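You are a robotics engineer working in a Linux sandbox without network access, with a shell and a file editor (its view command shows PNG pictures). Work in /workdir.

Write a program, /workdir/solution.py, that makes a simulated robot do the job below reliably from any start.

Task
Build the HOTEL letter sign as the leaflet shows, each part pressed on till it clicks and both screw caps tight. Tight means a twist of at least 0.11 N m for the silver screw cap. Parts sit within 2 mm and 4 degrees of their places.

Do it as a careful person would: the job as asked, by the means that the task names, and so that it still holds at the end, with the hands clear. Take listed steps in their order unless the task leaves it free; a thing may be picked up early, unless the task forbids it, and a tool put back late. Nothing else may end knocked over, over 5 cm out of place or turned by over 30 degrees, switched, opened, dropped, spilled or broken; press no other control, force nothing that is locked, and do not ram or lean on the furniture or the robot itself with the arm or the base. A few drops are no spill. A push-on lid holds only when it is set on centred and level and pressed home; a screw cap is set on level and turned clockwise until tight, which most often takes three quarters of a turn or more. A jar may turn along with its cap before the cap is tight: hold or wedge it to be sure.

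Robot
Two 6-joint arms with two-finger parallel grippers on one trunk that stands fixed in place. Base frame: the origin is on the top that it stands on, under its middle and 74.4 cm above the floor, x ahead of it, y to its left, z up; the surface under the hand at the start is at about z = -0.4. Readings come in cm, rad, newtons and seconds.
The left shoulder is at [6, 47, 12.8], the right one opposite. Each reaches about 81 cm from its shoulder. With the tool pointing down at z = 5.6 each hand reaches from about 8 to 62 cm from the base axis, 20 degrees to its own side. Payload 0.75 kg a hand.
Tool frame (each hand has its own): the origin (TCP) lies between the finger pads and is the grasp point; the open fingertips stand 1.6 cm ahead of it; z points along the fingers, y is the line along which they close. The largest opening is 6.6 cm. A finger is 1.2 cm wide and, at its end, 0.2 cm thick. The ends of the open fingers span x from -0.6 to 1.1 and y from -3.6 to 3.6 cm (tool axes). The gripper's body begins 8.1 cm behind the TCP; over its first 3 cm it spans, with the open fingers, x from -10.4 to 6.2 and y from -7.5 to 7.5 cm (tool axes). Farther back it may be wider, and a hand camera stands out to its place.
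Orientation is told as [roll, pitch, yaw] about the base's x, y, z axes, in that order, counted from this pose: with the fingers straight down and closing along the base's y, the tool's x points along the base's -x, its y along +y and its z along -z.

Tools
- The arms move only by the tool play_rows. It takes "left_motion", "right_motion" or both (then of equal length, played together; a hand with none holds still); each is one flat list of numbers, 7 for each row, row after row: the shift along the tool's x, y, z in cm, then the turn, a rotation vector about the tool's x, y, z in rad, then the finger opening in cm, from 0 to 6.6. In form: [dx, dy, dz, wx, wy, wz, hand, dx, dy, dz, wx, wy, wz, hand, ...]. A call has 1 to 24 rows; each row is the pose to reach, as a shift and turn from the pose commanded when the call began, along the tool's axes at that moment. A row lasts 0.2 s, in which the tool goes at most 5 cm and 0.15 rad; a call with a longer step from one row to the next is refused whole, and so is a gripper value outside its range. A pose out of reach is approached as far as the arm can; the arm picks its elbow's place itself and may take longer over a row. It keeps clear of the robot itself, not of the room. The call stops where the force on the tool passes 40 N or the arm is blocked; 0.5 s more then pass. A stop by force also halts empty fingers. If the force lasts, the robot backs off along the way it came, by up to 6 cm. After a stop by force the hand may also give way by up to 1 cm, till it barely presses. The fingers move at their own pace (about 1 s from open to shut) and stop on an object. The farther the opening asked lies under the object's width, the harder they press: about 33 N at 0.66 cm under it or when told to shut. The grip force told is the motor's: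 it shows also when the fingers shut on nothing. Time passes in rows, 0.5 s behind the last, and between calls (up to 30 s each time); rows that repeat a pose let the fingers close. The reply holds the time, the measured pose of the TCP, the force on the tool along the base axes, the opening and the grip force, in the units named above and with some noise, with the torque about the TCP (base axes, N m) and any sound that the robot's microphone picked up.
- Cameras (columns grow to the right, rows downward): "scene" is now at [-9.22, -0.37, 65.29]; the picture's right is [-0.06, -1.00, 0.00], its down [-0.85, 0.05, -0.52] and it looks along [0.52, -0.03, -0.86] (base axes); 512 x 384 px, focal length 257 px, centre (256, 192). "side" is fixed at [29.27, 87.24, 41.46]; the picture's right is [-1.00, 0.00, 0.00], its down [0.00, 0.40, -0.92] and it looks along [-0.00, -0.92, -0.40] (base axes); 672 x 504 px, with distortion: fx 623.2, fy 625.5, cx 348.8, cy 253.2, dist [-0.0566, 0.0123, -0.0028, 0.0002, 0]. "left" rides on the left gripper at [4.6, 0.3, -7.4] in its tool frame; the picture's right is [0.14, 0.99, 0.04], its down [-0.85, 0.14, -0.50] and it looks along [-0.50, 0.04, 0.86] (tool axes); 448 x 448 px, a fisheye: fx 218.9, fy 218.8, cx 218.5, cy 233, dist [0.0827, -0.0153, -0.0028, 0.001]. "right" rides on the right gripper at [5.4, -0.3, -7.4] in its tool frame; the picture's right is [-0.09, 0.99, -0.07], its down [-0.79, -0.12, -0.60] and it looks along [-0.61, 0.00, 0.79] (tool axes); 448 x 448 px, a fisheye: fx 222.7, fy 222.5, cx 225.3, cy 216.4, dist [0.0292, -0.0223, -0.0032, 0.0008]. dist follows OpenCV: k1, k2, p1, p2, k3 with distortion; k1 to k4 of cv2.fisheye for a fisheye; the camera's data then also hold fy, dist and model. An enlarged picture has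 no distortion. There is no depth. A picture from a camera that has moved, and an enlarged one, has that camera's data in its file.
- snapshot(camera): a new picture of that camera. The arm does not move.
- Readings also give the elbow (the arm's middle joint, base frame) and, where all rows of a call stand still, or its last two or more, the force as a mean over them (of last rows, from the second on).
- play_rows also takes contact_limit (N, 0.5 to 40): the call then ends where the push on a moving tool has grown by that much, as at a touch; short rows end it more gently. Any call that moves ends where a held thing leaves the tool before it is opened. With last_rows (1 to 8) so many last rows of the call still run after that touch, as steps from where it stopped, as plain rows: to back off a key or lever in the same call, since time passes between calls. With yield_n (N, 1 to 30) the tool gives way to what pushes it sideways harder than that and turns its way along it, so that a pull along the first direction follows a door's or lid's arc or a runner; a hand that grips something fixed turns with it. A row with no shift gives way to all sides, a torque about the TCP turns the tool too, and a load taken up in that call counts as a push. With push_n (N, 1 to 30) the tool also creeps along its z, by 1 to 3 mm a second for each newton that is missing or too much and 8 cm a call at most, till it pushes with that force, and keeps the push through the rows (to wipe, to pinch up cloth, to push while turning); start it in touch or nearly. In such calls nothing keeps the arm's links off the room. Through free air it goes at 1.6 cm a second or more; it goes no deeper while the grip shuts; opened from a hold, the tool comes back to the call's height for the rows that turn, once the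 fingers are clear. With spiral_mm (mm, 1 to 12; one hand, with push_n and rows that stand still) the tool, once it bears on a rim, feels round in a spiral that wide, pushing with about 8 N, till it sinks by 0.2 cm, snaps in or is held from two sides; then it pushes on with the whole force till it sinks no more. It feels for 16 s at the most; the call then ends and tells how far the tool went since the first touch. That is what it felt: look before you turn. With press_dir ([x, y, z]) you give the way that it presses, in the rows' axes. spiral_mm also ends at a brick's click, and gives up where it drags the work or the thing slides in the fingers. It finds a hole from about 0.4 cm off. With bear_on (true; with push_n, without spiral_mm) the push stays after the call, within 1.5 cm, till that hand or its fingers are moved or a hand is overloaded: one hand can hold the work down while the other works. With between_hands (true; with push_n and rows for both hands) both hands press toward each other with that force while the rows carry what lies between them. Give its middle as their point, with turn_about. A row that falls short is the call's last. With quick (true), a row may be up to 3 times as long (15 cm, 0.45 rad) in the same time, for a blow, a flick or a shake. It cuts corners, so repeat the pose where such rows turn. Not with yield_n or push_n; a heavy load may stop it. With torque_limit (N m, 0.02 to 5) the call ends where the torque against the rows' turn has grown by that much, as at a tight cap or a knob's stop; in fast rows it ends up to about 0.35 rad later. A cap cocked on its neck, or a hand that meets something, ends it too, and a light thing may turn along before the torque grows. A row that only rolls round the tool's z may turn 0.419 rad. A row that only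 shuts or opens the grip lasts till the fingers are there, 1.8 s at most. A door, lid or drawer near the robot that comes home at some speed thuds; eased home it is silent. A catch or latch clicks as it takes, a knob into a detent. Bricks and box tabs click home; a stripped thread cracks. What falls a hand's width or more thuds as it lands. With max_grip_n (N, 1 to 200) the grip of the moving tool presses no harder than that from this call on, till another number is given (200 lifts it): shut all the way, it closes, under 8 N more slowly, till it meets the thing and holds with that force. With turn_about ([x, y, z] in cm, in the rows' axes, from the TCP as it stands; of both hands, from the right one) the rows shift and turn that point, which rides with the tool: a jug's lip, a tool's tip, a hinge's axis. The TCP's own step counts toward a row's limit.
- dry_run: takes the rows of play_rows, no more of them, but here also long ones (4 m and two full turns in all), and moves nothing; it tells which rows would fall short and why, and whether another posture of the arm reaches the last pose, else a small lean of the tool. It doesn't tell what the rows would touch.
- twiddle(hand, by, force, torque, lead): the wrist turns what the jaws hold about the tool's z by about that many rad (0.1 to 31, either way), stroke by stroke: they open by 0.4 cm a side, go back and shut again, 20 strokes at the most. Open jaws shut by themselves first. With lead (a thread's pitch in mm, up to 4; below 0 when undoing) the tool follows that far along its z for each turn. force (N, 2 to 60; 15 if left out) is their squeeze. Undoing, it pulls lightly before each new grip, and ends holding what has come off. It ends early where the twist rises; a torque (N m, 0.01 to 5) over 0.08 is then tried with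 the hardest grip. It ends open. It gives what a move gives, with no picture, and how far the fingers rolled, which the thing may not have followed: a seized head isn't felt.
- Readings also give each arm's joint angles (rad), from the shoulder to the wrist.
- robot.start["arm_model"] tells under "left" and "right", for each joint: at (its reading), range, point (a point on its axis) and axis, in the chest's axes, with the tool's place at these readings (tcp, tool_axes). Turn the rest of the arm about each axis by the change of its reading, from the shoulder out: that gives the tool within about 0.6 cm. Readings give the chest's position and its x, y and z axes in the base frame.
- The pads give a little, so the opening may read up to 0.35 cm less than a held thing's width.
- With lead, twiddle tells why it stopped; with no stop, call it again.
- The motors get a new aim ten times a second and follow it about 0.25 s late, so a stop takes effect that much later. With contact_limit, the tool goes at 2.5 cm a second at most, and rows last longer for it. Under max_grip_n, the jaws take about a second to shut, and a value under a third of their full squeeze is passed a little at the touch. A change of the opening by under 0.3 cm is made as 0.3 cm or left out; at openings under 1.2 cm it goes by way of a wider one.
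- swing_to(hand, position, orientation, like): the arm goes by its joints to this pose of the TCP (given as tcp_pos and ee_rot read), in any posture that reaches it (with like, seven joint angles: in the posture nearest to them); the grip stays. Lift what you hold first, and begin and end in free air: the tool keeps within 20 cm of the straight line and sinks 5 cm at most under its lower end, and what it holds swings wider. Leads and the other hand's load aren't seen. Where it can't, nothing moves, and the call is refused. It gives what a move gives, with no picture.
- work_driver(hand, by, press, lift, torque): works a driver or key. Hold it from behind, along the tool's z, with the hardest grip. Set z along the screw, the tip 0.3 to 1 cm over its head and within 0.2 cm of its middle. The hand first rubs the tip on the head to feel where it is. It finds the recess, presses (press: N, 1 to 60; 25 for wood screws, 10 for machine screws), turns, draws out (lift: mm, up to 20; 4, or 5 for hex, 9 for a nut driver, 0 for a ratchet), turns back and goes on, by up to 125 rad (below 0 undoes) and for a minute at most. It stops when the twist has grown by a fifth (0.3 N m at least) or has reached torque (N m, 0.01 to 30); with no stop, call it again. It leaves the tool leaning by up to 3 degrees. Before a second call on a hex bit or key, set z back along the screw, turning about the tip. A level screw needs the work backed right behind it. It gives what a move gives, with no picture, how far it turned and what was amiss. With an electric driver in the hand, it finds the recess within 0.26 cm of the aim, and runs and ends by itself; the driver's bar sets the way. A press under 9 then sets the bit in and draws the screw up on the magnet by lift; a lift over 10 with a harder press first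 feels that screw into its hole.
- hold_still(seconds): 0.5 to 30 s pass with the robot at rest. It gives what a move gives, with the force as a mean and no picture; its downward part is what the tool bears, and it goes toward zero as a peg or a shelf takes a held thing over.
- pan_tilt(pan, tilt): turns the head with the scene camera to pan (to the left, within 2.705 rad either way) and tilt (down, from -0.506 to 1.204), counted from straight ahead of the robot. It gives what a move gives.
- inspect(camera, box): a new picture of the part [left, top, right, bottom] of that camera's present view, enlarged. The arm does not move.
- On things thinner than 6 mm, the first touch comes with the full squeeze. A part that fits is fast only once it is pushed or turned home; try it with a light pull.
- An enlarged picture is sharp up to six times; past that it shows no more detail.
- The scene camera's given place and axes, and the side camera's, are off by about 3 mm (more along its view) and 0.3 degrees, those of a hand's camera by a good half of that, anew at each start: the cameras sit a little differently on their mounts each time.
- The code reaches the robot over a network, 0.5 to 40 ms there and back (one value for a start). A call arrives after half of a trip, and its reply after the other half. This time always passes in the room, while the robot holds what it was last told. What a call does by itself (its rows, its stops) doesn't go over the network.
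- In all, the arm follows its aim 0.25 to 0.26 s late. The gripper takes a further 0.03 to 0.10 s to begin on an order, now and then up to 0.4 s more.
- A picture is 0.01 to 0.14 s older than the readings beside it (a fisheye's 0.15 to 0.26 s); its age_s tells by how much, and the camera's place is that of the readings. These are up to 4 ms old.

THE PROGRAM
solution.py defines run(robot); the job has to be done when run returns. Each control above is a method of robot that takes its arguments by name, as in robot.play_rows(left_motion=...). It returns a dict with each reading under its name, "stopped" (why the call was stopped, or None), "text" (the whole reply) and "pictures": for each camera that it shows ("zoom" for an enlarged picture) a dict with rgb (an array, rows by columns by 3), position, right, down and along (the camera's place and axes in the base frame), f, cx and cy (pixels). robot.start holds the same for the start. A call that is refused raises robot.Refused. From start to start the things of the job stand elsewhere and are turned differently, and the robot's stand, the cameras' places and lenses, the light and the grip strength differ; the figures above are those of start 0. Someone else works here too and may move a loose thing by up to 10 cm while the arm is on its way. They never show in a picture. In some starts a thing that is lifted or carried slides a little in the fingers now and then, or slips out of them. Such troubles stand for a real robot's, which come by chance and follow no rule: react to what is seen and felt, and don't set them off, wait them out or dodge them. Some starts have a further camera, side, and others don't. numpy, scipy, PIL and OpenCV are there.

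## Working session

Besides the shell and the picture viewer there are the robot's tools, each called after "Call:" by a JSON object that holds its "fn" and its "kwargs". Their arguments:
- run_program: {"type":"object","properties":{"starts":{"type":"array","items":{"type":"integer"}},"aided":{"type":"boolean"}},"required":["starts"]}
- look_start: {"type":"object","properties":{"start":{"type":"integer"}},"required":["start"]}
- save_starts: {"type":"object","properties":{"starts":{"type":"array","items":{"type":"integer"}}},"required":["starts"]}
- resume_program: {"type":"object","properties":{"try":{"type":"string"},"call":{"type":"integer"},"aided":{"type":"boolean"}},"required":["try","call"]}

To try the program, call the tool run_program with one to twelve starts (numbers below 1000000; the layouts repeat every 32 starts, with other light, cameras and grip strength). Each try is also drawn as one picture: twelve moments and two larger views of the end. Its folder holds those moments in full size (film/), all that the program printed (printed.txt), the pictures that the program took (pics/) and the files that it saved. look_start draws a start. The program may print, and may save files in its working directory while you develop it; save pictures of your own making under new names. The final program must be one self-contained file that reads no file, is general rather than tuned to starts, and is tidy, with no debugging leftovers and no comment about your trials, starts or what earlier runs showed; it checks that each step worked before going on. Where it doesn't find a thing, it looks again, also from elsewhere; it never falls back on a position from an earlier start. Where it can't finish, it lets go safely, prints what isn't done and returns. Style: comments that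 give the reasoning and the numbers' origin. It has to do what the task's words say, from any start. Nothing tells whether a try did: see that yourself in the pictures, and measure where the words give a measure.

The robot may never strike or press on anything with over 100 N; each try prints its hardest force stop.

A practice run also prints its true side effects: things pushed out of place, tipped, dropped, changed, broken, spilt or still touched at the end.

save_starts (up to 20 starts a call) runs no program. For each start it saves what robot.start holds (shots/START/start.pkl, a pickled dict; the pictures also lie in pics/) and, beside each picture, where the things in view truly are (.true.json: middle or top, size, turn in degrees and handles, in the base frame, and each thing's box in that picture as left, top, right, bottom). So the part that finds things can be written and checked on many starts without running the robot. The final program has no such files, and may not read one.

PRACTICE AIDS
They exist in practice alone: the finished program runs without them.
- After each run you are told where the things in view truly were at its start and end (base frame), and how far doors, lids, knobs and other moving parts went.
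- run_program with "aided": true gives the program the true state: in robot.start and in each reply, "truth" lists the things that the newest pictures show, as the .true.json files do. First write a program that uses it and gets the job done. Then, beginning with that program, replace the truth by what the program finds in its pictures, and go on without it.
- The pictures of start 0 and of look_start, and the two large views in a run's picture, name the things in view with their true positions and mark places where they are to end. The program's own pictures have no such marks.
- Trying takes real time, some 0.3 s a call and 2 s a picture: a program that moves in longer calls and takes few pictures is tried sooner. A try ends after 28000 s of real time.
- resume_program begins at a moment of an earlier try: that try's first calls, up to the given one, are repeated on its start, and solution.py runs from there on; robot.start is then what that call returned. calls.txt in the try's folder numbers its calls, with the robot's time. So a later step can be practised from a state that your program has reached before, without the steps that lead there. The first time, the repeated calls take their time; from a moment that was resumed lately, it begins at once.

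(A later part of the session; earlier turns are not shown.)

Call:
{"fn": "run_program", "kwargs": {"starts": [149,128,129,130,131,132,133,134,136,137,138,139]}}

```text
start 149: the program ran to its end; ended at 1442 s after 864 calls; force stops 0; side effects: none; picture: runs/041_start149/film.png
truly, at the start (base frame, cm): grey light module middle [35.1, 25.4, 1.3], turned -76.0 degrees; grey light module middle [47.5, 16.6, 1.3], turned 136.0 degrees; grey light module middle [45.9, 9.5, 1.3], turned 43.0 degrees; grey light module middle [34.6, -22.4, 1.3], turned 175.0 degrees; grey light module middle [46.2, -5.1, 1.3], turned -141.0 degrees; white letter h block middle [39.7, 1.6, 1.9], turned 89.0 degrees; white letter o block middle [40.2, -6.5, 1.9], turned 26.0 degrees; white letter t block middle [50.0, 34.3, 1.4], turned 127.0 degrees; white letter e block middle [38.5, 18.9, 1.9], turned 97.0 degrees; white letter l block middle [36.9, 11.4, 1.9], turned -102.0 degrees; yellow letter h face middle [17.4, -37.5, 1.0], turned -173.0 degrees; yellow letter o face middle [37.9, -15.3, 1.1], turned 84.0 degrees; yellow letter t face middle [43.4, -23.9, 1.1], turned -163.0 degrees; yellow letter e face middle [46.2, -46.1, 0.8], turned -68.0 degrees; yellow letter l face middle [36.4, -40.1, 1.1], turned -93.0 degrees; red light bar middle [49.0, -20.4, 1.4], turned 94.0 degrees
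truly, at the end (base frame, cm): grey light module middle [26.6, -7.0, 2.0], turned 92.0 degrees; grey light module middle [26.4, 2.1, 2.0], turned -89.0 degrees; grey light module middle [26.1, 9.6, 2.0], turned 91.0 degrees; grey light module middle [27.0, -20.1, 2.0], turned 92.0 degrees; grey light module middle [26.8, -12.7, 2.0], turned 92.0 degrees; white letter h block middle [26.2, 7.8, 3.1], turned -89.0 degrees; white letter o block middle [26.4, 0.4, 3.1], turned -88.0 degrees; white letter t block middle [26.6, -7.0, 3.1], turned -88.0 degrees; white letter e block middle [26.8, -14.4, 3.1], turned -87.0 degrees; white letter l block middle [27.0, -21.9, 3.1], turned -87.0 degrees; yellow letter h face middle [26.2, 7.8, 4.4], turned 91.0 degrees; yellow letter o face middle [26.4, 0.4, 4.4], turned 93.0 degrees; yellow letter t face middle [26.6, -7.0, 4.4], turned -87.0 degrees; yellow letter e face middle [26.8, -14.4, 4.4], turned -86.0 degrees; yellow letter l face middle [27.0, -21.9, 4.4], turned -86.0 degrees; red light bar middle [20.7, -7.2, 2.1], turned 92.0 degrees
The sign is built.

start 128: the program ran to its end; ended at 1442 s after 818 calls; force stops 0; side effects: none; picture: runs/041_start128/film.png
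truly, at the start (base frame, cm): grey light module middle [46.6, 34.3, 1.0], turned -18.0 degrees; grey light module middle [42.9, 20.0, 1.1], turned -127.0 degrees; grey light module middle [44.8, 12.8, 1.0], turned 153.0 degrees; grey light module middle [44.3, 6.9, 1.0], turned -95.0 degrees; grey light module middle [45.4, -1.7, 1.0], turned -111.0 degrees; white letter h block middle [38.3, -3.4, 1.7], turned 92.0 degrees; white letter o block middle [32.5, 23.4, 1.7], turned 166.0 degrees; white letter t block middle [37.3, 38.5, 0.8], turned -76.0 degrees; white letter e block middle [36.1, 5.5, 1.7], turned 102.0 degrees; white letter l block middle [36.2, 14.1, 1.7], turned -54.0 degrees; yellow letter h face middle [37.9, -42.2, 0.5], turned -175.0 degrees; yellow letter o face middle [38.3, -11.6, 0.9], turned -89.0 degrees; yellow letter t face middle [24.0, -34.4, 0.9], turned -59.0 degrees; yellow letter e face middle [28.6, -42.5, 0.5], turned 111.0 degrees; yellow letter l face middle [42.5, -21.4, 0.9], turned 94.0 degrees; red light bar middle [48.6, -16.6, 1.2], turned 91.0 degrees
truly, at the end (base frame, cm): grey light module middle [25.6, -3.0, 1.8], turned -85.0 degrees; grey light module middle [24.1, 13.5, 1.8], turned 95.0 degrees; grey light module middle [26.7, -16.1, 1.8], turned 95.0 degrees; grey light module middle [24.8, 6.1, 1.8], turned -85.0 degrees; grey light module middle [26.0, -8.7, 1.8], turned 95.0 degrees; white letter h block middle [24.3, 11.8, 2.9], turned -85.0 degrees; white letter o block middle [24.9, 4.4, 2.9], turned -85.0 degrees; white letter t block middle [25.6, -3.0, 2.9], turned -87.0 degrees; white letter e block middle [26.2, -10.4, 2.9], turned -85.0 degrees; white letter l block middle [26.8, -17.8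, 2.9], turned -85.0 degrees; yellow letter h face middle [24.3, 11.8, 4.1], turned -85.0 degrees; yellow letter o face middle [24.9, 4.4, 4.1], turned -86.0 degrees; yellow letter t face middle [25.6, -3.0, 4.1], turned -87.0 degrees; yellow letter e face middle [26.2, -10.4, 4.1], turned -85.0 degrees; yellow letter l face middle [26.8, -17.8, 4.1], turned -86.0 degrees; red light bar middle [19.7, -3.5, 1.9], turned 95.0 degrees
The sign is built.

start 129: the program ran to its end; ended at 1601 s after 894 calls; force stops 0; side effects: none; picture: runs/041_start129/film.png
truly, at the start (base frame, cm): grey light module middle [50.1, 25.4, 1.0], turned 109.0 degrees; grey light module middle [41.7, 15.7, 1.0], turned -76.0 degrees; grey light module middle [46.6, 7.0, 1.0], turned -76.0 degrees; grey light module middle [47.0, 13.5, 1.0], turned -95.0 degrees; grey light module middle [49.9, -8.5, 1.0], turned -135.0 degrees; white letter h block middle [40.9, 2.6, 1.7], turned -53.0 degrees; white letter o block middle [41.4, -6.1, 1.7], turned -73.0 degrees; white letter t block middle [43.6, 30.6, 1.7], turned 82.0 degrees; white letter e block middle [37.0, 22.4, 1.7], turned 176.0 degrees; white letter l block middle [40.5, 9.2, 1.7], turned -95.0 degrees; yellow letter h face middle [38.0, -15.2, 0.9], turned 9.0 degrees; yellow letter o face middle [44.9, -39.7, 0.9], turned -69.0 degrees; yellow letter t face middle [42.3, -31.2, 0.9], turned 108.0 degrees; yellow letter e face middle [41.6, -24.4, 0.9], turned 102.0 degrees; yellow letter l face middle [25.5, -39.8, 0.9], turned -62.0 degrees; red light bar middle [51.2, -21.4, 1.0], turned -94.0 degrees
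truly, at the end (base frame, cm): grey light module middle [28.2, 2.5, 1.8], turned -89.0 degrees; grey light module middle [28.5, -20.0, 1.8], turned 91.0 degrees; grey light module middle [28.4, -12.5, 1.8], turned 91.0 degrees; grey light module middle [28.3, -6.8, 1.8], turned 91.0 degrees; white letter h block middle [28.1, 8.2, 2.9], turned 91.0 degrees; white letter o block middle [28.2, 0.7, 2.9], turned -89.0 degrees; white letter t block middle [28.3, -6.8, 2.9], turned -89.0 degrees; white letter e block middle [28.4, -14.3, 2.9], turned -89.0 degrees; white letter l block middle [28.6, -21.8, 2.9], turned -89.0 degrees; yellow letter h face middle [28.1, 8.2, 4.2], turned -89.0 degrees; yellow letter o face middle [28.2, 0.7, 4.2], turned -89.0 degrees; yellow letter t face middle [28.3, -6.8, 4.2], turned -89.0 degrees; yellow letter e face middle [28.4, -14.3, 4.2], turned -89.0 degrees; yellow letter l face middle [28.6, -21.8, 4.2], turned -89.0 degrees; red light bar middle [22.4, -6.9, 1.9], turned 91.0 degrees; silver screw cap middle [22.2, 14.0, 2.3], turned 7.0 degrees
The sign is built.

start 130: the program ran to its end; ended at 2248 s after 1081 calls; force stops 0; side effects: none; picture: runs/041_start130/film.png
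truly, at the start (base frame, cm): grey light module middle [49.6, 26.7, 0.9], turned 20.0 degrees; grey light module middle [50.2, 19.0, 1.1], turned -8.0 degrees; grey light module middle [53.0, 9.7, 0.9], turned -176.0 degrees; grey light module middle [52.8, -0.3, 0.9], turned 93.0 degrees; grey light module middle [51.7, -6.0, 0.9], turned -82.0 degrees; white letter h block middle [42.3, 2.9, 1.6], turned 93.0 degrees; white letter o block middle [42.7, -5.0, 1.6], turned 160.0 degrees; white letter t block middle [39.2, 30.2, 1.6], turned 132.0 degrees; white letter e block middle [42.3, 18.3, 1.6], turned -14.0 degrees; white letter l block middle [41.1, 9.9, 1.6], turned 97.0 degrees; yellow letter h face middle [46.2, -42.9, 0.5], turned 80.0 degrees; yellow letter o face middle [25.5, -39.5, 0.9], turned -105.0 degrees; yellow letter t face middle [41.9, -20.2, 0.9], turned 92.0 degrees; yellow letter e face middle [42.5, -28.7, 0.9], turned 81.0 degrees; yellow letter l face middle [44.5, -11.6, 0.9], turned 98.0 degrees; red light bar middle [51.9, -18.2, 1.2], turned -80.0 degrees
truly, at the end (base frame, cm): grey light module middle [30.6, 3.4, 1.7], turned -87.0 degrees; grey light module middle [30.3, 10.6, 1.7], turned -87.0 degrees; grey light module middle [31.3, -11.0, 1.7], turned 93.0 degrees; grey light module middle [52.8, -0.3, 0.9], turned 94.0 degrees; grey light module middle [31.6, -18.2, 1.7], turned 93.0 degrees; white letter h block middle [42.3, 2.9, 1.6], turned 93.0 degrees; white letter o block middle [42.7, -5.0, 1.6], turned 160.0 degrees; white letter t block middle [10.0, -20.7, 0.8], turned -88.0 degrees; white letter e block middle [42.3, 18.3, 1.6], turned -14.0 degrees; white letter l block middle [41.1, 9.9, 1.6], turned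 97.0 degrees; yellow letter h face middle [46.2, -42.9, 0.5], turned 80.0 degrees; yellow letter o face middle [25.5, -39.5, 0.9], turned -105.0 degrees; yellow letter t face middle [41.9, -20.2, 0.9], turned 92.0 degrees; yellow letter e face middle [42.5, -28.7, 0.9], turned 81.0 degrees; yellow letter l face middle [44.5, -11.6, 0.9], turned 98.0 degrees; red light bar middle [51.9, -18.2, 1.2], turned -80.0 degrees
Not done: module 3, block 1, block 2, block 3, block 4, block 5, face 1, face 2, face 3, face 4, face 5, bar 1, cap 1, cap 2

start 131: the program ran to its end; ended at 1523 s after 873 calls; force stops 0; side effects: none; picture: runs/041_start131/film.png
truly, at the start (base frame, cm): grey light module middle [51.7, 33.0, 0.8], turned -18.0 degrees; grey light module middle [50.9, 20.5, 0.8], turned 17.0 degrees; grey light module middle [50.5, 13.9, 0.8], turned 136.0 degrees; grey light module middle [48.6, 6.7, 0.8], turned 91.0 degrees; grey light module middle [49.7, 3.0, 0.8], turned -156.0 degrees; white letter h block middle [40.1, 27.5, 1.4], turned 98.0 degrees; white letter o block middle [40.2, 9.4, 1.4], turned -108.0 degrees; white letter t block middle [34.9, 36.6, 1.4], turned -64.0 degrees; white letter e block middle [42.5, 19.0, 1.4], turned -98.0 degrees; white letter l block middle [39.4, 1.4, 1.4], turned 84.0 degrees; yellow letter h face middle [36.1, -32.3, 0.6], turned 67.0 degrees; yellow letter o face middle [39.7, -6.0, 0.6], turned -110.0 degrees; yellow letter t face middle [38.4, -22.2, 0.6], turned 132.0 degrees; yellow letter e face middle [22.8, -36.0, 0.6], turned -51.0 degrees; yellow letter l face middle [40.0, -13.4, 0.6], turned -97.0 degrees; red light bar middle [47.6, -9.4, 0.7], turned -87.0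 degrees
truly, at the end (base frame, cm): grey light module middle [28.3, 1.0, 1.5], turned -92.0 degrees; grey light module middle [27.8, -12.1, 1.5], turned 88.0 degrees; grey light module middle [28.9, 17.5, 1.5], turned 87.0 degrees; grey light module middle [28.6, 10.1, 1.5], turned -93.0 degrees; grey light module middle [28.1, -4.7, 1.5], turned -92.0 degrees; white letter h block middle [28.8, 15.7, 2.5], turned 87.0 degrees; white letter o block middle [28.5, 8.4, 2.5], turned -93.0 degrees; white letter t block middle [28.3, 1.0, 2.5], turned -93.0 degrees; white letter e block middle [28.0, -6.4, 2.5], turned -92.0 degrees; white letter l block middle [27.8, -13.8, 2.5], turned -92.0 degrees; yellow letter h face middle [28.8, 15.7, 3.8], turned -93.0 degrees; yellow letter o face middle [28.5, 8.4, 3.8], turned 87.0 degrees; yellow letter t face middle [28.3, 1.0, 3.8], turned -94.0 degrees; yellow letter e face middle [28.0, -6.4, 3.8], turned -92.0 degrees; yellow letter l face middle [27.8, -13.8, 3.8], turned -92.0 degrees; red light bar middle [22.4, 1.2, 1.6], turned 88.0 degrees
The sign is built.

start 132: the program ran to its end; ended at 1639 s after 922 calls; force stops 0; side effects: none; picture: runs/041_start132/film.png
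truly, at the start (base frame, cm): grey light module middle [41.5, 19.1, 1.4], turned 130.0 degrees; grey light module middle [50.5, 17.3, 1.4], turned 1.0 degrees; grey light module middle [50.6, 12.3, 1.4], turned -114.0 degrees; grey light module middle [50.3, 3.5, 1.4], turned 53.0 degrees; grey light module middle [50.2, -0.5, 1.4], turned 42.0 degrees; white letter h block middle [42.5, 3.8, 2.0], turned 12.0 degrees; white letter o block middle [43.9, -4.5, 2.0], turned 86.0 degrees; white letter t block middle [40.9, 32.9, 2.0], turned -176.0 degrees; white letter e block middle [51.5, 37.1, 1.2], turned -140.0 degrees; white letter l block middle [39.2, 11.4, 2.0], turned 116.0 degrees; yellow letter h face middle [46.1, -41.5, 1.0], turned -137.0 degrees; yellow letter o face middle [42.8, -19.3, 1.2], turned -79.0 degrees; yellow letter t face middle [41.8, -12.1, 1.2], turned 91.0 degrees; yellow letter e face middle [29.9, -40.8, 1.2], turned -67.0 degrees; yellow letter l face middle [44.9, -29.4, 1.2], turned -95.0 degrees; red light bar middle [50.8, -18.3, 1.3], turned -80.0 degrees
truly, at the end (base frame, cm): grey light module middle [29.2, 10.9, 2.1], turned 96.0 degrees; grey light module middle [29.8, 3.7, 2.1], turned -85.0 degrees; grey light module middle [30.7, -5.2, 2.1], turned -85.0 degrees; grey light module middle [31.2, -10.7, 2.1], turned 95.0 degrees; grey light module middle [31.8, -17.9, 2.1], turned 96.0 degrees; white letter h block middle [29.3, 9.2, 3.1], turned -84.0 degrees; white letter o block middle [30.0, 2.0, 3.1], turned -84.0 degrees; white letter t block middle [30.7, -5.2, 3.1], turned -85.0 degrees; white letter e block middle [31.3, -12.4, 3.1], turned -84.0 degrees; white letter l block middle [32.0, -19.6,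 3.1], turned -85.0 degrees; yellow letter h face middle [29.3, 9.2, 4.4], turned 96.0 degrees; yellow letter o face middle [30.0, 2.0, 4.4], turned 96.0 degrees; yellow letter t face middle [30.7, -5.2, 4.4], turned -84.0 degrees; yellow letter e face middle [31.3, -12.4, 4.4], turned -84.0 degrees; yellow letter l face middle [32.0, -19.6, 4.4], turned -85.0 degrees; red light bar middle [24.9, -5.7, 2.2], turned 95.0 degrees
The sign is built.

start 133: the program ran to its end; ended at 1415 s after 785 calls; force stops 0; side effects: none; picture: runs/041_start133/film.png
truly, at the start (base frame, cm): grey light module middle [41.1, 40.1, 1.0], turned -3.0 degrees; grey light module middle [50.9, 22.9, 1.1], turned 132.0 degrees; grey light module middle [45.4, 18.4, 1.0], turned -173.0 degrees; grey light module middle [48.8, 13.2, 1.1], turned 64.0 degrees; grey light module middle [51.1, -0.1, 1.0], turned -85.0 degrees; white letter h block middle [40.7, 10.7, 1.7], turned 112.0 degrees; white letter o block middle [42.3, 3.8, 1.7], turned -69.0 degrees; white letter t block middle [35.1, 39.7, 1.7], turned 93.0 degrees; white letter e block middle [38.0, 28.5, 1.7], turned 109.0 degrees; white letter l block middle [40.3, 19.1, 1.7], turned -57.0 degrees; yellow letter h face middle [46.2, -36.0, 0.9], turned -2.0 degrees; yellow letter o face middle [43.3, -4.1, 0.9], turned 120.0 degrees; yellow letter t face middle [29.1, -33.3, 0.9], turned 141.0 degrees; yellow letter e face middle [43.2, -14.7, 0.9], turned 114.0 degrees; yellow letter l face middle [44.0, -22.5, 0.9], turned 51.0 degrees; red light bar middle [50.3, -12.5, 1.2], turned 94.0 degrees
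truly, at the end (base frame, cm): grey light module middle [28.8, -4.3, 1.8], turned 93.0 degrees; grey light module middle [27.7, 18.9, 1.8], turned -87.0 degrees; grey light module middle [29.1, -12.0, 1.8], turned 93.0 degrees; grey light module middle [28.0, 11.2, 1.8], turned 93.0 degrees; grey light module middle [28.5, 1.6, 1.8], turned -87.0 degrees; white letter h block middle [27.7, 17.1, 2.9], turned 93.0 degrees; white letter o block middle [28.1, 9.4, 2.9], turned 94.0 degrees; white letter t block middle [28.5, 1.6, 2.9], turned -87.0 degrees; white letter e block middle [28.9, -6.1, 2.9], turned -87.0 degrees; white letter l block middle [29.2, -13.8, 2.9], turned -87.0 degrees; yellow letter h face middle [27.7, 17.1, 4.3], turned -87.0 degrees; yellow letter o face middle [28.1, 9.4, 4.3], turned -86.0 degrees; yellow letter t face middle [28.5, 1.6, 4.3], turned -87.0 degrees; yellow letter e face middle [28.9, -6.1, 4.3], turned -87.0 degrees; yellow letter l face middle [29.2, -13.8, 4.3], turned -87.0 degrees; red light bar middle [22.3, 1.3, 1.9], turned -87.0 degrees
The sign is built.

start 134: the program ran to its end; ended at 1370 s after 761 calls; force stops 0; side effects: none; picture: runs/041_start134/film.png
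truly, at the start (base frame, cm): grey light module middle [48.8, 32.0, 0.9], turned -147.0 degrees; grey light module middle [49.8, 21.6, 1.0], turned 167.0 degrees; grey light module middle [50.1, 10.6, 1.0], turned -61.0 degrees; grey light module middle [47.4, 7.7, 0.9], turned -147.0 degrees; grey light module middle [53.0, -6.0, 0.9], turned 121.0 degrees; white letter h block middle [41.5, 5.1, 1.6], turned -162.0 degrees; white letter o block middle [41.3, 21.9, 1.6], turned -124.0 degrees; white letter t block middle [41.5, 13.5, 1.6], turned -91.0 degrees; white letter e block middle [45.1, -2.3, 1.6], turned -72.0 degrees; white letter l block middle [30.5, 34.2, 1.6], turned 14.0 degrees; yellow letter h face middle [47.2, -34.2, 0.8], turned -179.0 degrees; yellow letter o face middle [42.9, -12.3, 0.8], turned 88.0 degrees; yellow letter t face middle [45.8, -24.0, 0.8], turned 22.0 degrees; yellow letter e face middle [28.4, -39.5, 0.8], turned -174.0 degrees; yellow letter l face middle [36.9, -40.1, 0.8], turned -89.0 degrees; red light bar middle [50.3, -19.7, 1.1], turned 89.0 degrees
truly, at the end (base frame, cm): grey light module middle [30.3, -10.4, 1.7], turned 96.0 degrees; grey light module middle [28.9, 5.0, 1.7], turned -85.0 degrees; grey light module middle [28.2, 12.7, 1.7], turned 96.0 degrees; grey light module middle [31.1, -18.0, 1.7], turned 95.0 degrees; grey light module middle [29.8, -4.5, 1.7], turned 96.0 degrees; white letter h block middle [28.3, 10.9, 2.8], turned -84.0 degrees; white letter o block middle [29.1, 3.2, 2.8], turned -85.0 degrees; white letter t block middle [29.8, -4.5, 2.8], turned -85.0 degrees; white letter e block middle [30.5, -12.2, 2.8], turned -84.0 degrees; white letter l block middle [31.2, -19.9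, 2.8], turned -84.0 degrees; yellow letter h face middle [28.3, 10.9, 4.2], turned -84.0 degrees; yellow letter o face middle [29.1, 3.2, 4.2], turned 96.0 degrees; yellow letter t face middle [29.8, -4.5, 4.2], turned -84.0 degrees; yellow letter e face middle [30.5, -12.2, 4.2], turned -83.0 degrees; yellow letter l face middle [31.2, -19.9, 4.2], turned -84.0 degrees; red light bar middle [23.7, -5.1, 1.8], turned -85.0 degrees
The sign is built.

start 136: the program ran to its end; ended at 1162 s after 674 calls; force stops 0; side effects: none; picture: runs/041_start136/film.png
truly, at the start (base frame, cm): grey light module middle [58.2, 50.6, 1.6], turned 43.0 degrees; grey light module middle [56.0, 38.7, 1.6], turned 99.0 degrees; grey light module middle [54.3, 32.8, 1.6], turned -95.0 degrees; grey light module middle [55.4, 20.1, 1.6], turned -6.0 degrees; grey light module middle [50.2, 17.9, 1.6], turned -146.0 degrees; white letter h block middle [44.1, 26.5, 2.2], turned -97.0 degrees; white letter o block middle [42.5, 17.9, 2.2], turned -139.0 degrees; white letter t block middle [41.6, 52.9, 2.2], turned 137.0 degrees; white letter e block middle [44.3, 43.1, 2.2], turned -104.0 degrees; white letter l block middle [46.1, 35.2, 2.2], turned 89.0 degrees; yellow letter h face middle [43.8, 8.8, 1.4], turned 81.0 degrees; yellow letter o face middle [40.9, 0.5, 1.4], turned 61.0 degrees; yellow letter t face middle [34.5, -17.6, 1.4], turned -23.0 degrees; yellow letter e face middle [20.5, -14.2, 1.4], turned 134.0 degrees; yellow letter l face middle [40.1, -7.1, 1.4], turned -97.0 degrees; red light bar middle [51.4, 1.4, 1.7], turned 83.0 degrees
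truly, at the end (base frame, cm): grey light module middle [32.8, 35.5, 2.3], turned 85.0 degrees; grey light module middle [31.3, 18.7, 2.3], turned -95.0 degrees; grey light module middle [30.7, 12.9, 2.3], turned -95.0 degrees; grey light module middle [30.0, 5.4, 2.3], turned -95.0 degrees; grey light module middle [32.1, 28.0, 2.3], turned 85.0 degrees; white letter h block middle [32.7, 33.7, 3.3], turned -94.0 degrees; white letter o block middle [32.0, 26.2, 3.3], turned -94.0 degrees; white letter t block middle [31.3, 18.7, 3.3], turned -94.0 degrees; white letter e block middle [30.6, 11.2, 3.3], turned -95.0 degrees; white letter l block middle [29.9, 3.7, 3.3], turned -94.0 degrees; yellow letter h face middle [32.7, 33.7, 4.7], turned 86.0 degrees; yellow letter o face middle [32.0, 26.2, 4.7], turned -94.0 degrees; yellow letter t face middle [31.3, 18.7, 4.7], turned -94.0 degrees; yellow letter e face middle [30.6, 11.2, 4.7], turned -94.0 degrees; yellow letter l face middle [29.9, 3.7, 4.7], turned -94.0 degrees; red light bar middle [25.3, 19.2, 2.4], turned -95.0 degrees
The sign is built.

start 137: the program ran to its end; ended at 1597 s after 868 calls; force stops 0; side effects: none; picture: runs/041_start137/film.png
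truly, at the start (base frame, cm): grey light module middle [50.8, 19.1, 1.1], turned -6.0 degrees; grey light module middle [44.9, 19.5, 1.1], turned -85.0 degrees; grey light module middle [52.1, 12.6, 1.1], turned -99.0 degrees; grey light module middle [50.4, 4.5, 1.1], turned 137.0 degrees; grey light module middle [53.3, -3.9, 1.1], turned 177.0 degrees; white letter h block middle [42.9, 6.2, 1.8], turned 6.0 degrees; white letter o block middle [42.4, -1.9, 1.8], turned -85.0 degrees; white letter t block middle [47.4, 36.1, 1.7], turned -46.0 degrees; white letter e block middle [56.5, 32.7, 1.8], turned 104.0 degrees; white letter l block middle [44.5, 15.5, 1.8], turned 82.0 degrees; yellow letter h face middle [39.8, -25.8, 1.0], turned -91.0 degrees; yellow letter o face middle [43.3, -10.2, 1.0], turned -159.0 degrees; yellow letter t face middle [23.2, -33.3, 1.0], turned -145.0 degrees; yellow letter e face middle [41.9, -18.6, 1.0], turned 89.0 degrees; yellow letter l face middle [32.6, -36.1, 1.0], turned 165.0 degrees; red light bar middle [50.4, -18.5, 1.3], turned 66.0 degrees
truly, at the end (base frame, cm): grey light module middle [31.3, 15.3, 1.9], turned -93.0 degrees; grey light module middle [30.9, 7.9, 1.9], turned 87.0 degrees; grey light module middle [30.0, -6.9, 1.9], turned 87.0 degrees; grey light module middle [30.4, -1.3, 1.9], turned -93.0 degrees; grey light module middle [29.6, -14.3, 1.9], turned 87.0 degrees; white letter h block middle [31.2, 13.5, 2.9], turned 88.0 degrees; white letter o block middle [30.8, 6.1, 2.9], turned 87.0 degrees; white letter t block middle [30.4, -1.3, 2.9], turned -93.0 degrees; white letter e block middle [29.9, -8.6, 2.9], turned -93.0 degrees; white letter l block middle [29.5, -16.0, 2.9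], turned -93.0 degrees; yellow letter h face middle [31.2, 13.5, 4.2], turned 88.0 degrees; yellow letter o face middle [30.8, 6.1, 4.2], turned 87.0 degrees; yellow letter t face middle [30.4, -1.3, 4.2], turned -93.0 degrees; yellow letter e face middle [29.9, -8.6, 4.2], turned -93.0 degrees; yellow letter l face middle [29.5, -16.0, 4.2], turned -94.0 degrees; red light bar middle [24.5, -0.9, 2.0], turned -93.0 degrees
The sign is built.

start 138: the program ran to its end; ended at 2747 s after 1482 calls; force stops 0; side effects: none; picture: runs/041_start138/film.png
truly, at the start (base frame, cm): grey light module middle [47.1, 33.2, 0.4], turned -135.0 degrees; grey light module middle [48.0, 17.0, 1.3], turned 37.0 degrees; grey light module middle [50.0, 6.3, 1.2], turned 58.0 degrees; grey light module middle [48.4, -0.6, 1.3], turned 112.0 degrees; grey light module middle [47.4, -8.7, 1.2], turned 159.0 degrees; white letter h block middle [39.7, 2.5, 1.9], turned 83.0 degrees; white letter o block middle [37.6, -5.5, 1.9], turned -36.0 degrees; white letter t block middle [53.6, 22.1, 1.7], turned -107.0 degrees; white letter e block middle [39.1, 10.7, 1.9], turned 73.0 degrees; white letter l block middle [36.5, 23.9, 1.9], turned 105.0 degrees; yellow letter h face middle [44.3, -45.0, 0.8], turned -159.0 degrees; yellow letter o face middle [21.7, -38.8, 1.1], turned -115.0 degrees; yellow letter t face middle [39.0, -13.6, 1.1], turned 86.0 degrees; yellow letter e face middle [33.9, -35.8, 1.1], turned 132.0 degrees; yellow letter l face middle [38.3, -22.8, 1.1], turned 151.0 degrees; red light bar middle [46.1, -24.1, 1.4], turned 78.0 degrees
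truly, at the end (base frame, cm): grey light module middle [28.0, -6.0, 2.0], turned 89.0 degrees; grey light module middle [28.3, 10.2, 2.0], turned -91.0 degrees; grey light module middle [27.9, -11.6, 2.0], turned -92.0 degrees; grey light module middle [28.2, 3.0, 2.0], turned 89.0 degrees; grey light module middle [27.8, -18.8, 2.0], turned -91.0 degrees; white letter h block middle [28.3, 8.5, 3.0], turned -91.0 degrees; white letter o block middle [28.1, 1.2, 3.0], turned -91.0 degrees; white letter t block middle [62.5, 18.3, 1.1], turned -121.0 degrees; white letter e block middle [27.9, -13.3, 3.0], turned -92.0 degrees; white letter l block middle [27.7, -20.5, 3.0], turned -92.0 degrees; yellow letter h face middle [44.2, -45.0, 0.8], turned -159.0 degrees; yellow letter o face middle [21.7, -38.8, 1.1], turned -115.0 degrees; yellow letter t face middle [39.0, -13.6, 1.1], turned 86.0 degrees; yellow letter e face middle [33.9, -35.8, 1.1], turned 132.0 degrees; yellow letter l face middle [38.3, -22.8, 1.1], turned 151.0 degrees; red light bar middle [46.1, -24.1, 1.4], turned 78.0 degrees
Not done: block 3, face 1, face 2, face 3, face 4, face 5, bar 1, cap 1, cap 2

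start 139: the program ran to its end; ended at 1484 s after 824 calls; force stops 0; side effects: none; picture: runs/041_start139/film.png
truly, at the start (base frame, cm): grey light module middle [39.6, 31.6, 0.1], turned 160.0 degrees; grey light module middle [50.1, 12.2, 1.1], turned 71.0 degrees; grey light module middle [50.5, 7.2, 1.1], turned -56.0 degrees; grey light module middle [51.5, -13.3, 0.9], turned -110.0 degrees; grey light module middle [49.9, -5.5, 1.1], turned 41.0 degrees; white letter h block middle [43.6, -0.5, 1.6], turned 76.0 degrees; white letter o block middle [42.3, -9.0, 1.6], turned 165.0 degrees; white letter t block middle [53.4, 30.1, 0.8], turned -63.0 degrees; white letter e block middle [43.7, 8.3, 1.6], turned 87.0 degrees; white letter l block middle [44.4, 17.5, 1.6], turned 20.0 degrees; yellow letter h face middle [42.1, -16.9, 0.8], turned 89.0 degrees; yellow letter o face middle [47.1, -41.4, 0.8], turned 26.0 degrees; yellow letter t face middle [24.8, -37.8, 0.8], turned 141.0 degrees; yellow letter e face middle [41.9, -24.9, 0.8], turned 76.0 degrees; yellow letter l face middle [33.0, -36.7, 0.8], turned 24.0 degrees; red light bar middle [51.4, -25.5, 1.2], turned 84.0 degrees
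truly, at the end (base frame, cm): grey light module middle [30.7, 0.4, 1.7], turned -92.0 degrees; grey light module middle [30.9, 7.7, 1.7], turned -92.0 degrees; grey light module middle [30.3, -14.2, 1.7], turned 89.0 degrees; grey light module middle [30.5, -8.6, 1.7], turned 89.0 degrees; grey light module middle [30.1, -21.5, 1.7], turned -91.0 degrees; white letter h block middle [30.8, 6.0, 2.8], turned -92.0 degrees; white letter o block middle [30.6, -1.3, 2.8], turned 88.0 degrees; white letter t block middle [30.5, -8.6, 2.8], turned -92.0 degrees; white letter e block middle [30.3, -15.9, 2.8], turned -91.0 degrees; white letter l block middle [30.1, -23.2, 2.8], turned -91.0 degrees; yellow letter h face middle [30.8, 6.0, 4.0], turned -92.0 degrees; yellow letter o face middle [30.6, -1.3, 4.0], turned 89.0 degrees; yellow letter t face middle [30.5, -8.6, 4.0], turned -91.0 degrees; yellow letter e face middle [30.3, -15.9, 4.0], turned -91.0 degrees; yellow letter l face middle [30.1, -23.2, 4.0], turned -91.0 degrees; red light bar middle [24.7, -8.5, 1.8], turned 89.0 degrees
The sign is built.
```

```bash
cd /workdir && ./chk 041 | cut -c1-400; ./lg 041_start130 'MOVE|MISHAP|SURVEY|part |HEARD' | cut -c1-150 | head -70
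```

```text
128: 850 has just been moved|
129: 156 r:held thing left the tool|
130: 366 there is no way to grasp t|375 there is no way to grasp t|418 isn't where it was|484 isn't where it was|563 isn't where it was|653 there is no way to grasp t|728 isn't where it was|820 isn't where it was|926 isn't where it was|
131: 260 doesn't go in|1108 isn't in its seat|
132: 190 has just been moved|297 has to come out again|
133: 
134: 
136: 
137: 
138: 553 isn't where it was|712 there is no way to grasp t|719 there is no way to grasp t|776 there is no way to grasp t|882 there is no way to grasp t|997 isn't where it was|1103 isn't where it was|1203 a part is nowhere to be s|1215 there is no way to grasp |
139: 
149: 138 isn't in its seat|153 isn't in its seat|160 has to come out again|188 fingers didn't get the par|661 a fitted part has come loo|741 a fitted part has come loo|
041_start13  183 MOVE module  left [50.8 push ['0', '0', '0', '0'] stands [] ["the part doesn't go in"]
041_start13  228 MOVE module  right [15. push ['0', '18', '24', '29', '33', '0', '18', '24', '29', '33', '36', '0'] stands ['0.1', '0.2'] ['the part has to come o']
041_start14  101 MOVE module  left [34.9 push [] stands ['0.01', '0.05'] ["the part isn't in its ", "the part isn't in its ", 'the part has to come o']
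16 16 4 16 16 16 16 16 16 9 16 16 
5:25,31 5:25,29 5:23,32 5:23,30 5:15,31 5:16,26 5:26,26 6:19,36 4:38,30 5:-8,31 5:26,35 5:21,32 4:23,29 4:20,33 5:29,27 5:15,29 5:15,24 6:25,27 5:26,35 4:30,23 
 5 #1 SURVEY missing [] scale .927 [30.41 -5.66 1.5]
 58 MOVE module left [50.84 19.01 1.13] -> [30.91 10.56 1.7] seat lean 0 0 w 1.11 cost 1.0 wall 192
 69 #8 look .87/439 [-.14 .05 -.07] part .90 [-.04 .02 -0 0 0 .01] [1 -1 0 -0]
 102 HEARD snap None [-1.1 2.6 14]
 105 MOVE module right [52.37 -5.99 1.06] -> [32.51 -14.69 2.06] stage lean 20 20 w 1.25 cost 7.3 wall 262
 118 #13 look .90/1181 [-.17 .07 -.09] part .85 [.01 -.01 -0 0 -0 0] [.2 -1 -1 0]
 142 MOVE module right [32.45 -14.66 2.06] -> [29.83 -1.47 2.53] stage lean 30 40 w 3.71 cost 4.3 wall 311
 149 #16 look .90/789 [.06 -.18 -.13] part .92 [-.01 -.02 0 -0 -0 -.01] [.46 -1 -1 0]
 174 MOVE module right [29.77 -1.46 2.13] -> [32.33 -18.32 1.7] seat lean 0 0 w 1.11 cost .1 wall 347
 181 #19 look .87/859 [.06 .07 -.02] part .97 [-.43 -.02 0 -0 -0 0] [1 0 0 0]
 212 HEARD snap None [2.2 1.4 16.7]
 214 MOVE module left [50.11 26.67 1.06] -> [28.21 8.69 2.53] stage lean 30 40 w 3.71 cost 4.5 wall 421
 225 #24 look .89/463 [-.11 .05 .14] part .83 [.03 .01 -0 -0 0 -.01] [1 0 -1 -1]
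 248 MOVE module left [28.12 8.73 2.13] -> [31.27 3.34 1.7] seat lean 0 0 w 1.11 cost .1 wall 452
 253 #27 look .90/966 [-.02 .04 0] part .98 [-.28 -.26 0 0 -0 -.02] [1 0 0 0]
 287 HEARD snap None [-.5 .3 24.9]
 289 MOVE module left [53.6 9.63 1.06] -> [29.83 -1.47 2.53] stage lean 30 40 w 3.71 cost 4.9 wall 516
 294 #32 look .87/338 [-.05 .01 .14] part .80 [.02 0 -0 0 -0 0] [1 -1 0 0]
 319 MOVE module right [29.78 -1.41 2.13] -> [31.98 -11.1 1.7] seat lean 0 0 w 1.11 cost .1 wall 548
 330 #35 look .85/866 [-.02 -.05 -0] part .99 [-.37 -.01 0 -0 -0 -0] [1 0 0 0]
 364 HEARD snap None [1.5 2.2 18.2]
 366 MISHAP there is no way to grasp the module
 375 #40 SURVEY missing [] scale .927 [30.41 -5.65 1.51]
 375 MISHAP there is no way to grasp the module
 375 #41 SURVEY missing [] scale .927 [30.4 -5.65 1.52]
 375 MOVE block T left [39.81 30.22 1.52] -> [16.33 2.76 1.18] stage lean 0 0 w 1.76 cost .7 wall 658
 396 #42 look .76/285 [.06 .07 .12] part .97 [-.02 -0 -0 -0 0 0] 
 413 MOVE module left [39.08 31.77 1.06] -> [29.83 -1.47 2.55] stage lean 20 50 w 3.71 cost 5.0 wall 683
 418 #45 look .91/452 [.03 .02 .01] part .01 [-.05 -.06 -.32 -.19 .19 -.04] [-.02 -1 -.29 0]
 418 MISHAP the part isn't where it was
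 424 #46 SURVEY missing [('module' '')] scale .927 [30.4 -5.65 1.53]
 424 #47 SURVEY missing [('module' '')] scale .927 [30.4 -5.65 1.53]
 467 #49 SURVEY missing [] scale .927 [30.4 -5.65 1.53]
 467 MOVE module left [29.84 18.5 1.12] -> [27.97 23.9 1.04] stage lean 29 0 w 1.25 cost 7.8 wall 782
 484 #50 look .90/876 [.06 .08 .01] part .00 [.38 .09 -.08 .18 -.46 -.05] [0 -1 -.97 0]
 484 MISHAP the part isn't where it was
 491 #51 SURVEY missing [('module' '')] scale .927 [30.39 -5.65 1.54]
 491 #52 SURVEY missing [('module' '')] scale .927 [30.39 -5.65 1.54]
 533 #54 SURVEY missing [('module' '')] scale .927 [30.39 -5.65 1.54]
 547 #56 SURVEY missing [] scale .927 [30.39 -5.65 1.54]
 547 MOVE module left [30.92 6.09 2.11] -> [27.97 23.9 1.04] stage lean 0 0 w 1.25 cost 6.9 wall 909
 563 #57 look .90/1232 [.01 .03 .14] part .48 [-.91 .14 .43 .25 -.01 -0] [0 -1 -.28 0]
 563 MISHAP the part isn't where it was
 570 #58 SURVEY missing [('module' '')] scale .927 [30.39 -5.65 1.54]
 570 #59 SURVEY missing [('module' '')] scale .927 [30.39 -5.65 1.54]
 612 #61 SURVEY missing [('module' '')] scale .927 [30.39 -5.65 1.54]
 628 #63 SURVEY missing [('module' '')] scale .927 [30.39 -5.65 1.54]
 640 #65 SURVEY missing [('module' '')] scale .927 [30.39 -5.65 1.54]
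 653 #67 SURVEY missing [] scale .927 [30.39 -5.65 1.54]
 653 MISHAP there is no way to grasp the module
 671 #68 SURVEY missing [('module' '')] scale .927 [30.39 -5.65 1.54]
 671 #69 SURVEY missing [('module' '')] scale .927 [30.39 -5.65 1.54]
 714 #71 SURVEY missing [] scale .927 [30.39 -5.65 1.54]
 714 MOVE module right [25.03 -4.55 2.12] -> [13.12 -19.38 .72] stage lean 30 40 w 3.71 cost 4.5 wall 1187
 728 #72 look .85/1215 [-.04 -.04 .08] part .00 [.54 -.35 -.1 -.03 .45 .02] [0 0 -1 -1]
 728 MISHAP the part isn't where it was
 735 #73 SURVEY missing [('module' '')] scale .927 [30.39 -5.65 1.54]
 735 #74 SURVEY missing [('module' '')] scale .927 [30.39 -5.65 1.54]
 778 #76 SURVEY missing [('module' '')] scale .927 [30.39 -5.65 1.54]
 792 #78 SURVEY missing [('module' '')] scale .927 [30.39 -5.65 1.54]
 805 #80 SURVEY missing [] scale .927 [30.39 -5.65 1.54]
 805 MOVE module left [30.82 6.08 2.12] -> [47.8 34.59 .25] stage lean 0 0 w 1.25 cost 6.9 wall 1346
 820 #81 look .90/998 [.13 -.03 -.04] part .01 [-.06 -.43 -0 0 -0 .03] [0 -1 -.36 0]
 820 MISHAP the part isn't where it was
 828 #82 SURVEY missing [('module' '')] scale .927 [30.39 -5.65 1.55]
 828 #83 SURVEY missing [('module' '')] scale .927 [30.39 -5.65 1.55]
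 869 #85 SURVEY missing [] scale .927 [30.39 -5.65 1.55]
 869 MOVE module left [15.66 4.64 2.18] -> [27.97 23.9 1.04] stage lean 31 0 w 1.25 cost 7.5 wall 1453
 882 #86 look .91/840 [.02 .02 .15] part .80 [.09 -.27 -.96 .48 -.24 .06] [0 -1 -1 0]
 882 MOVE block T right [16.38 2.99 .72] -> [14.14 -6.04 1.18] stage lean 10 10 w 5.19 cost 1.0 wall 1463
```

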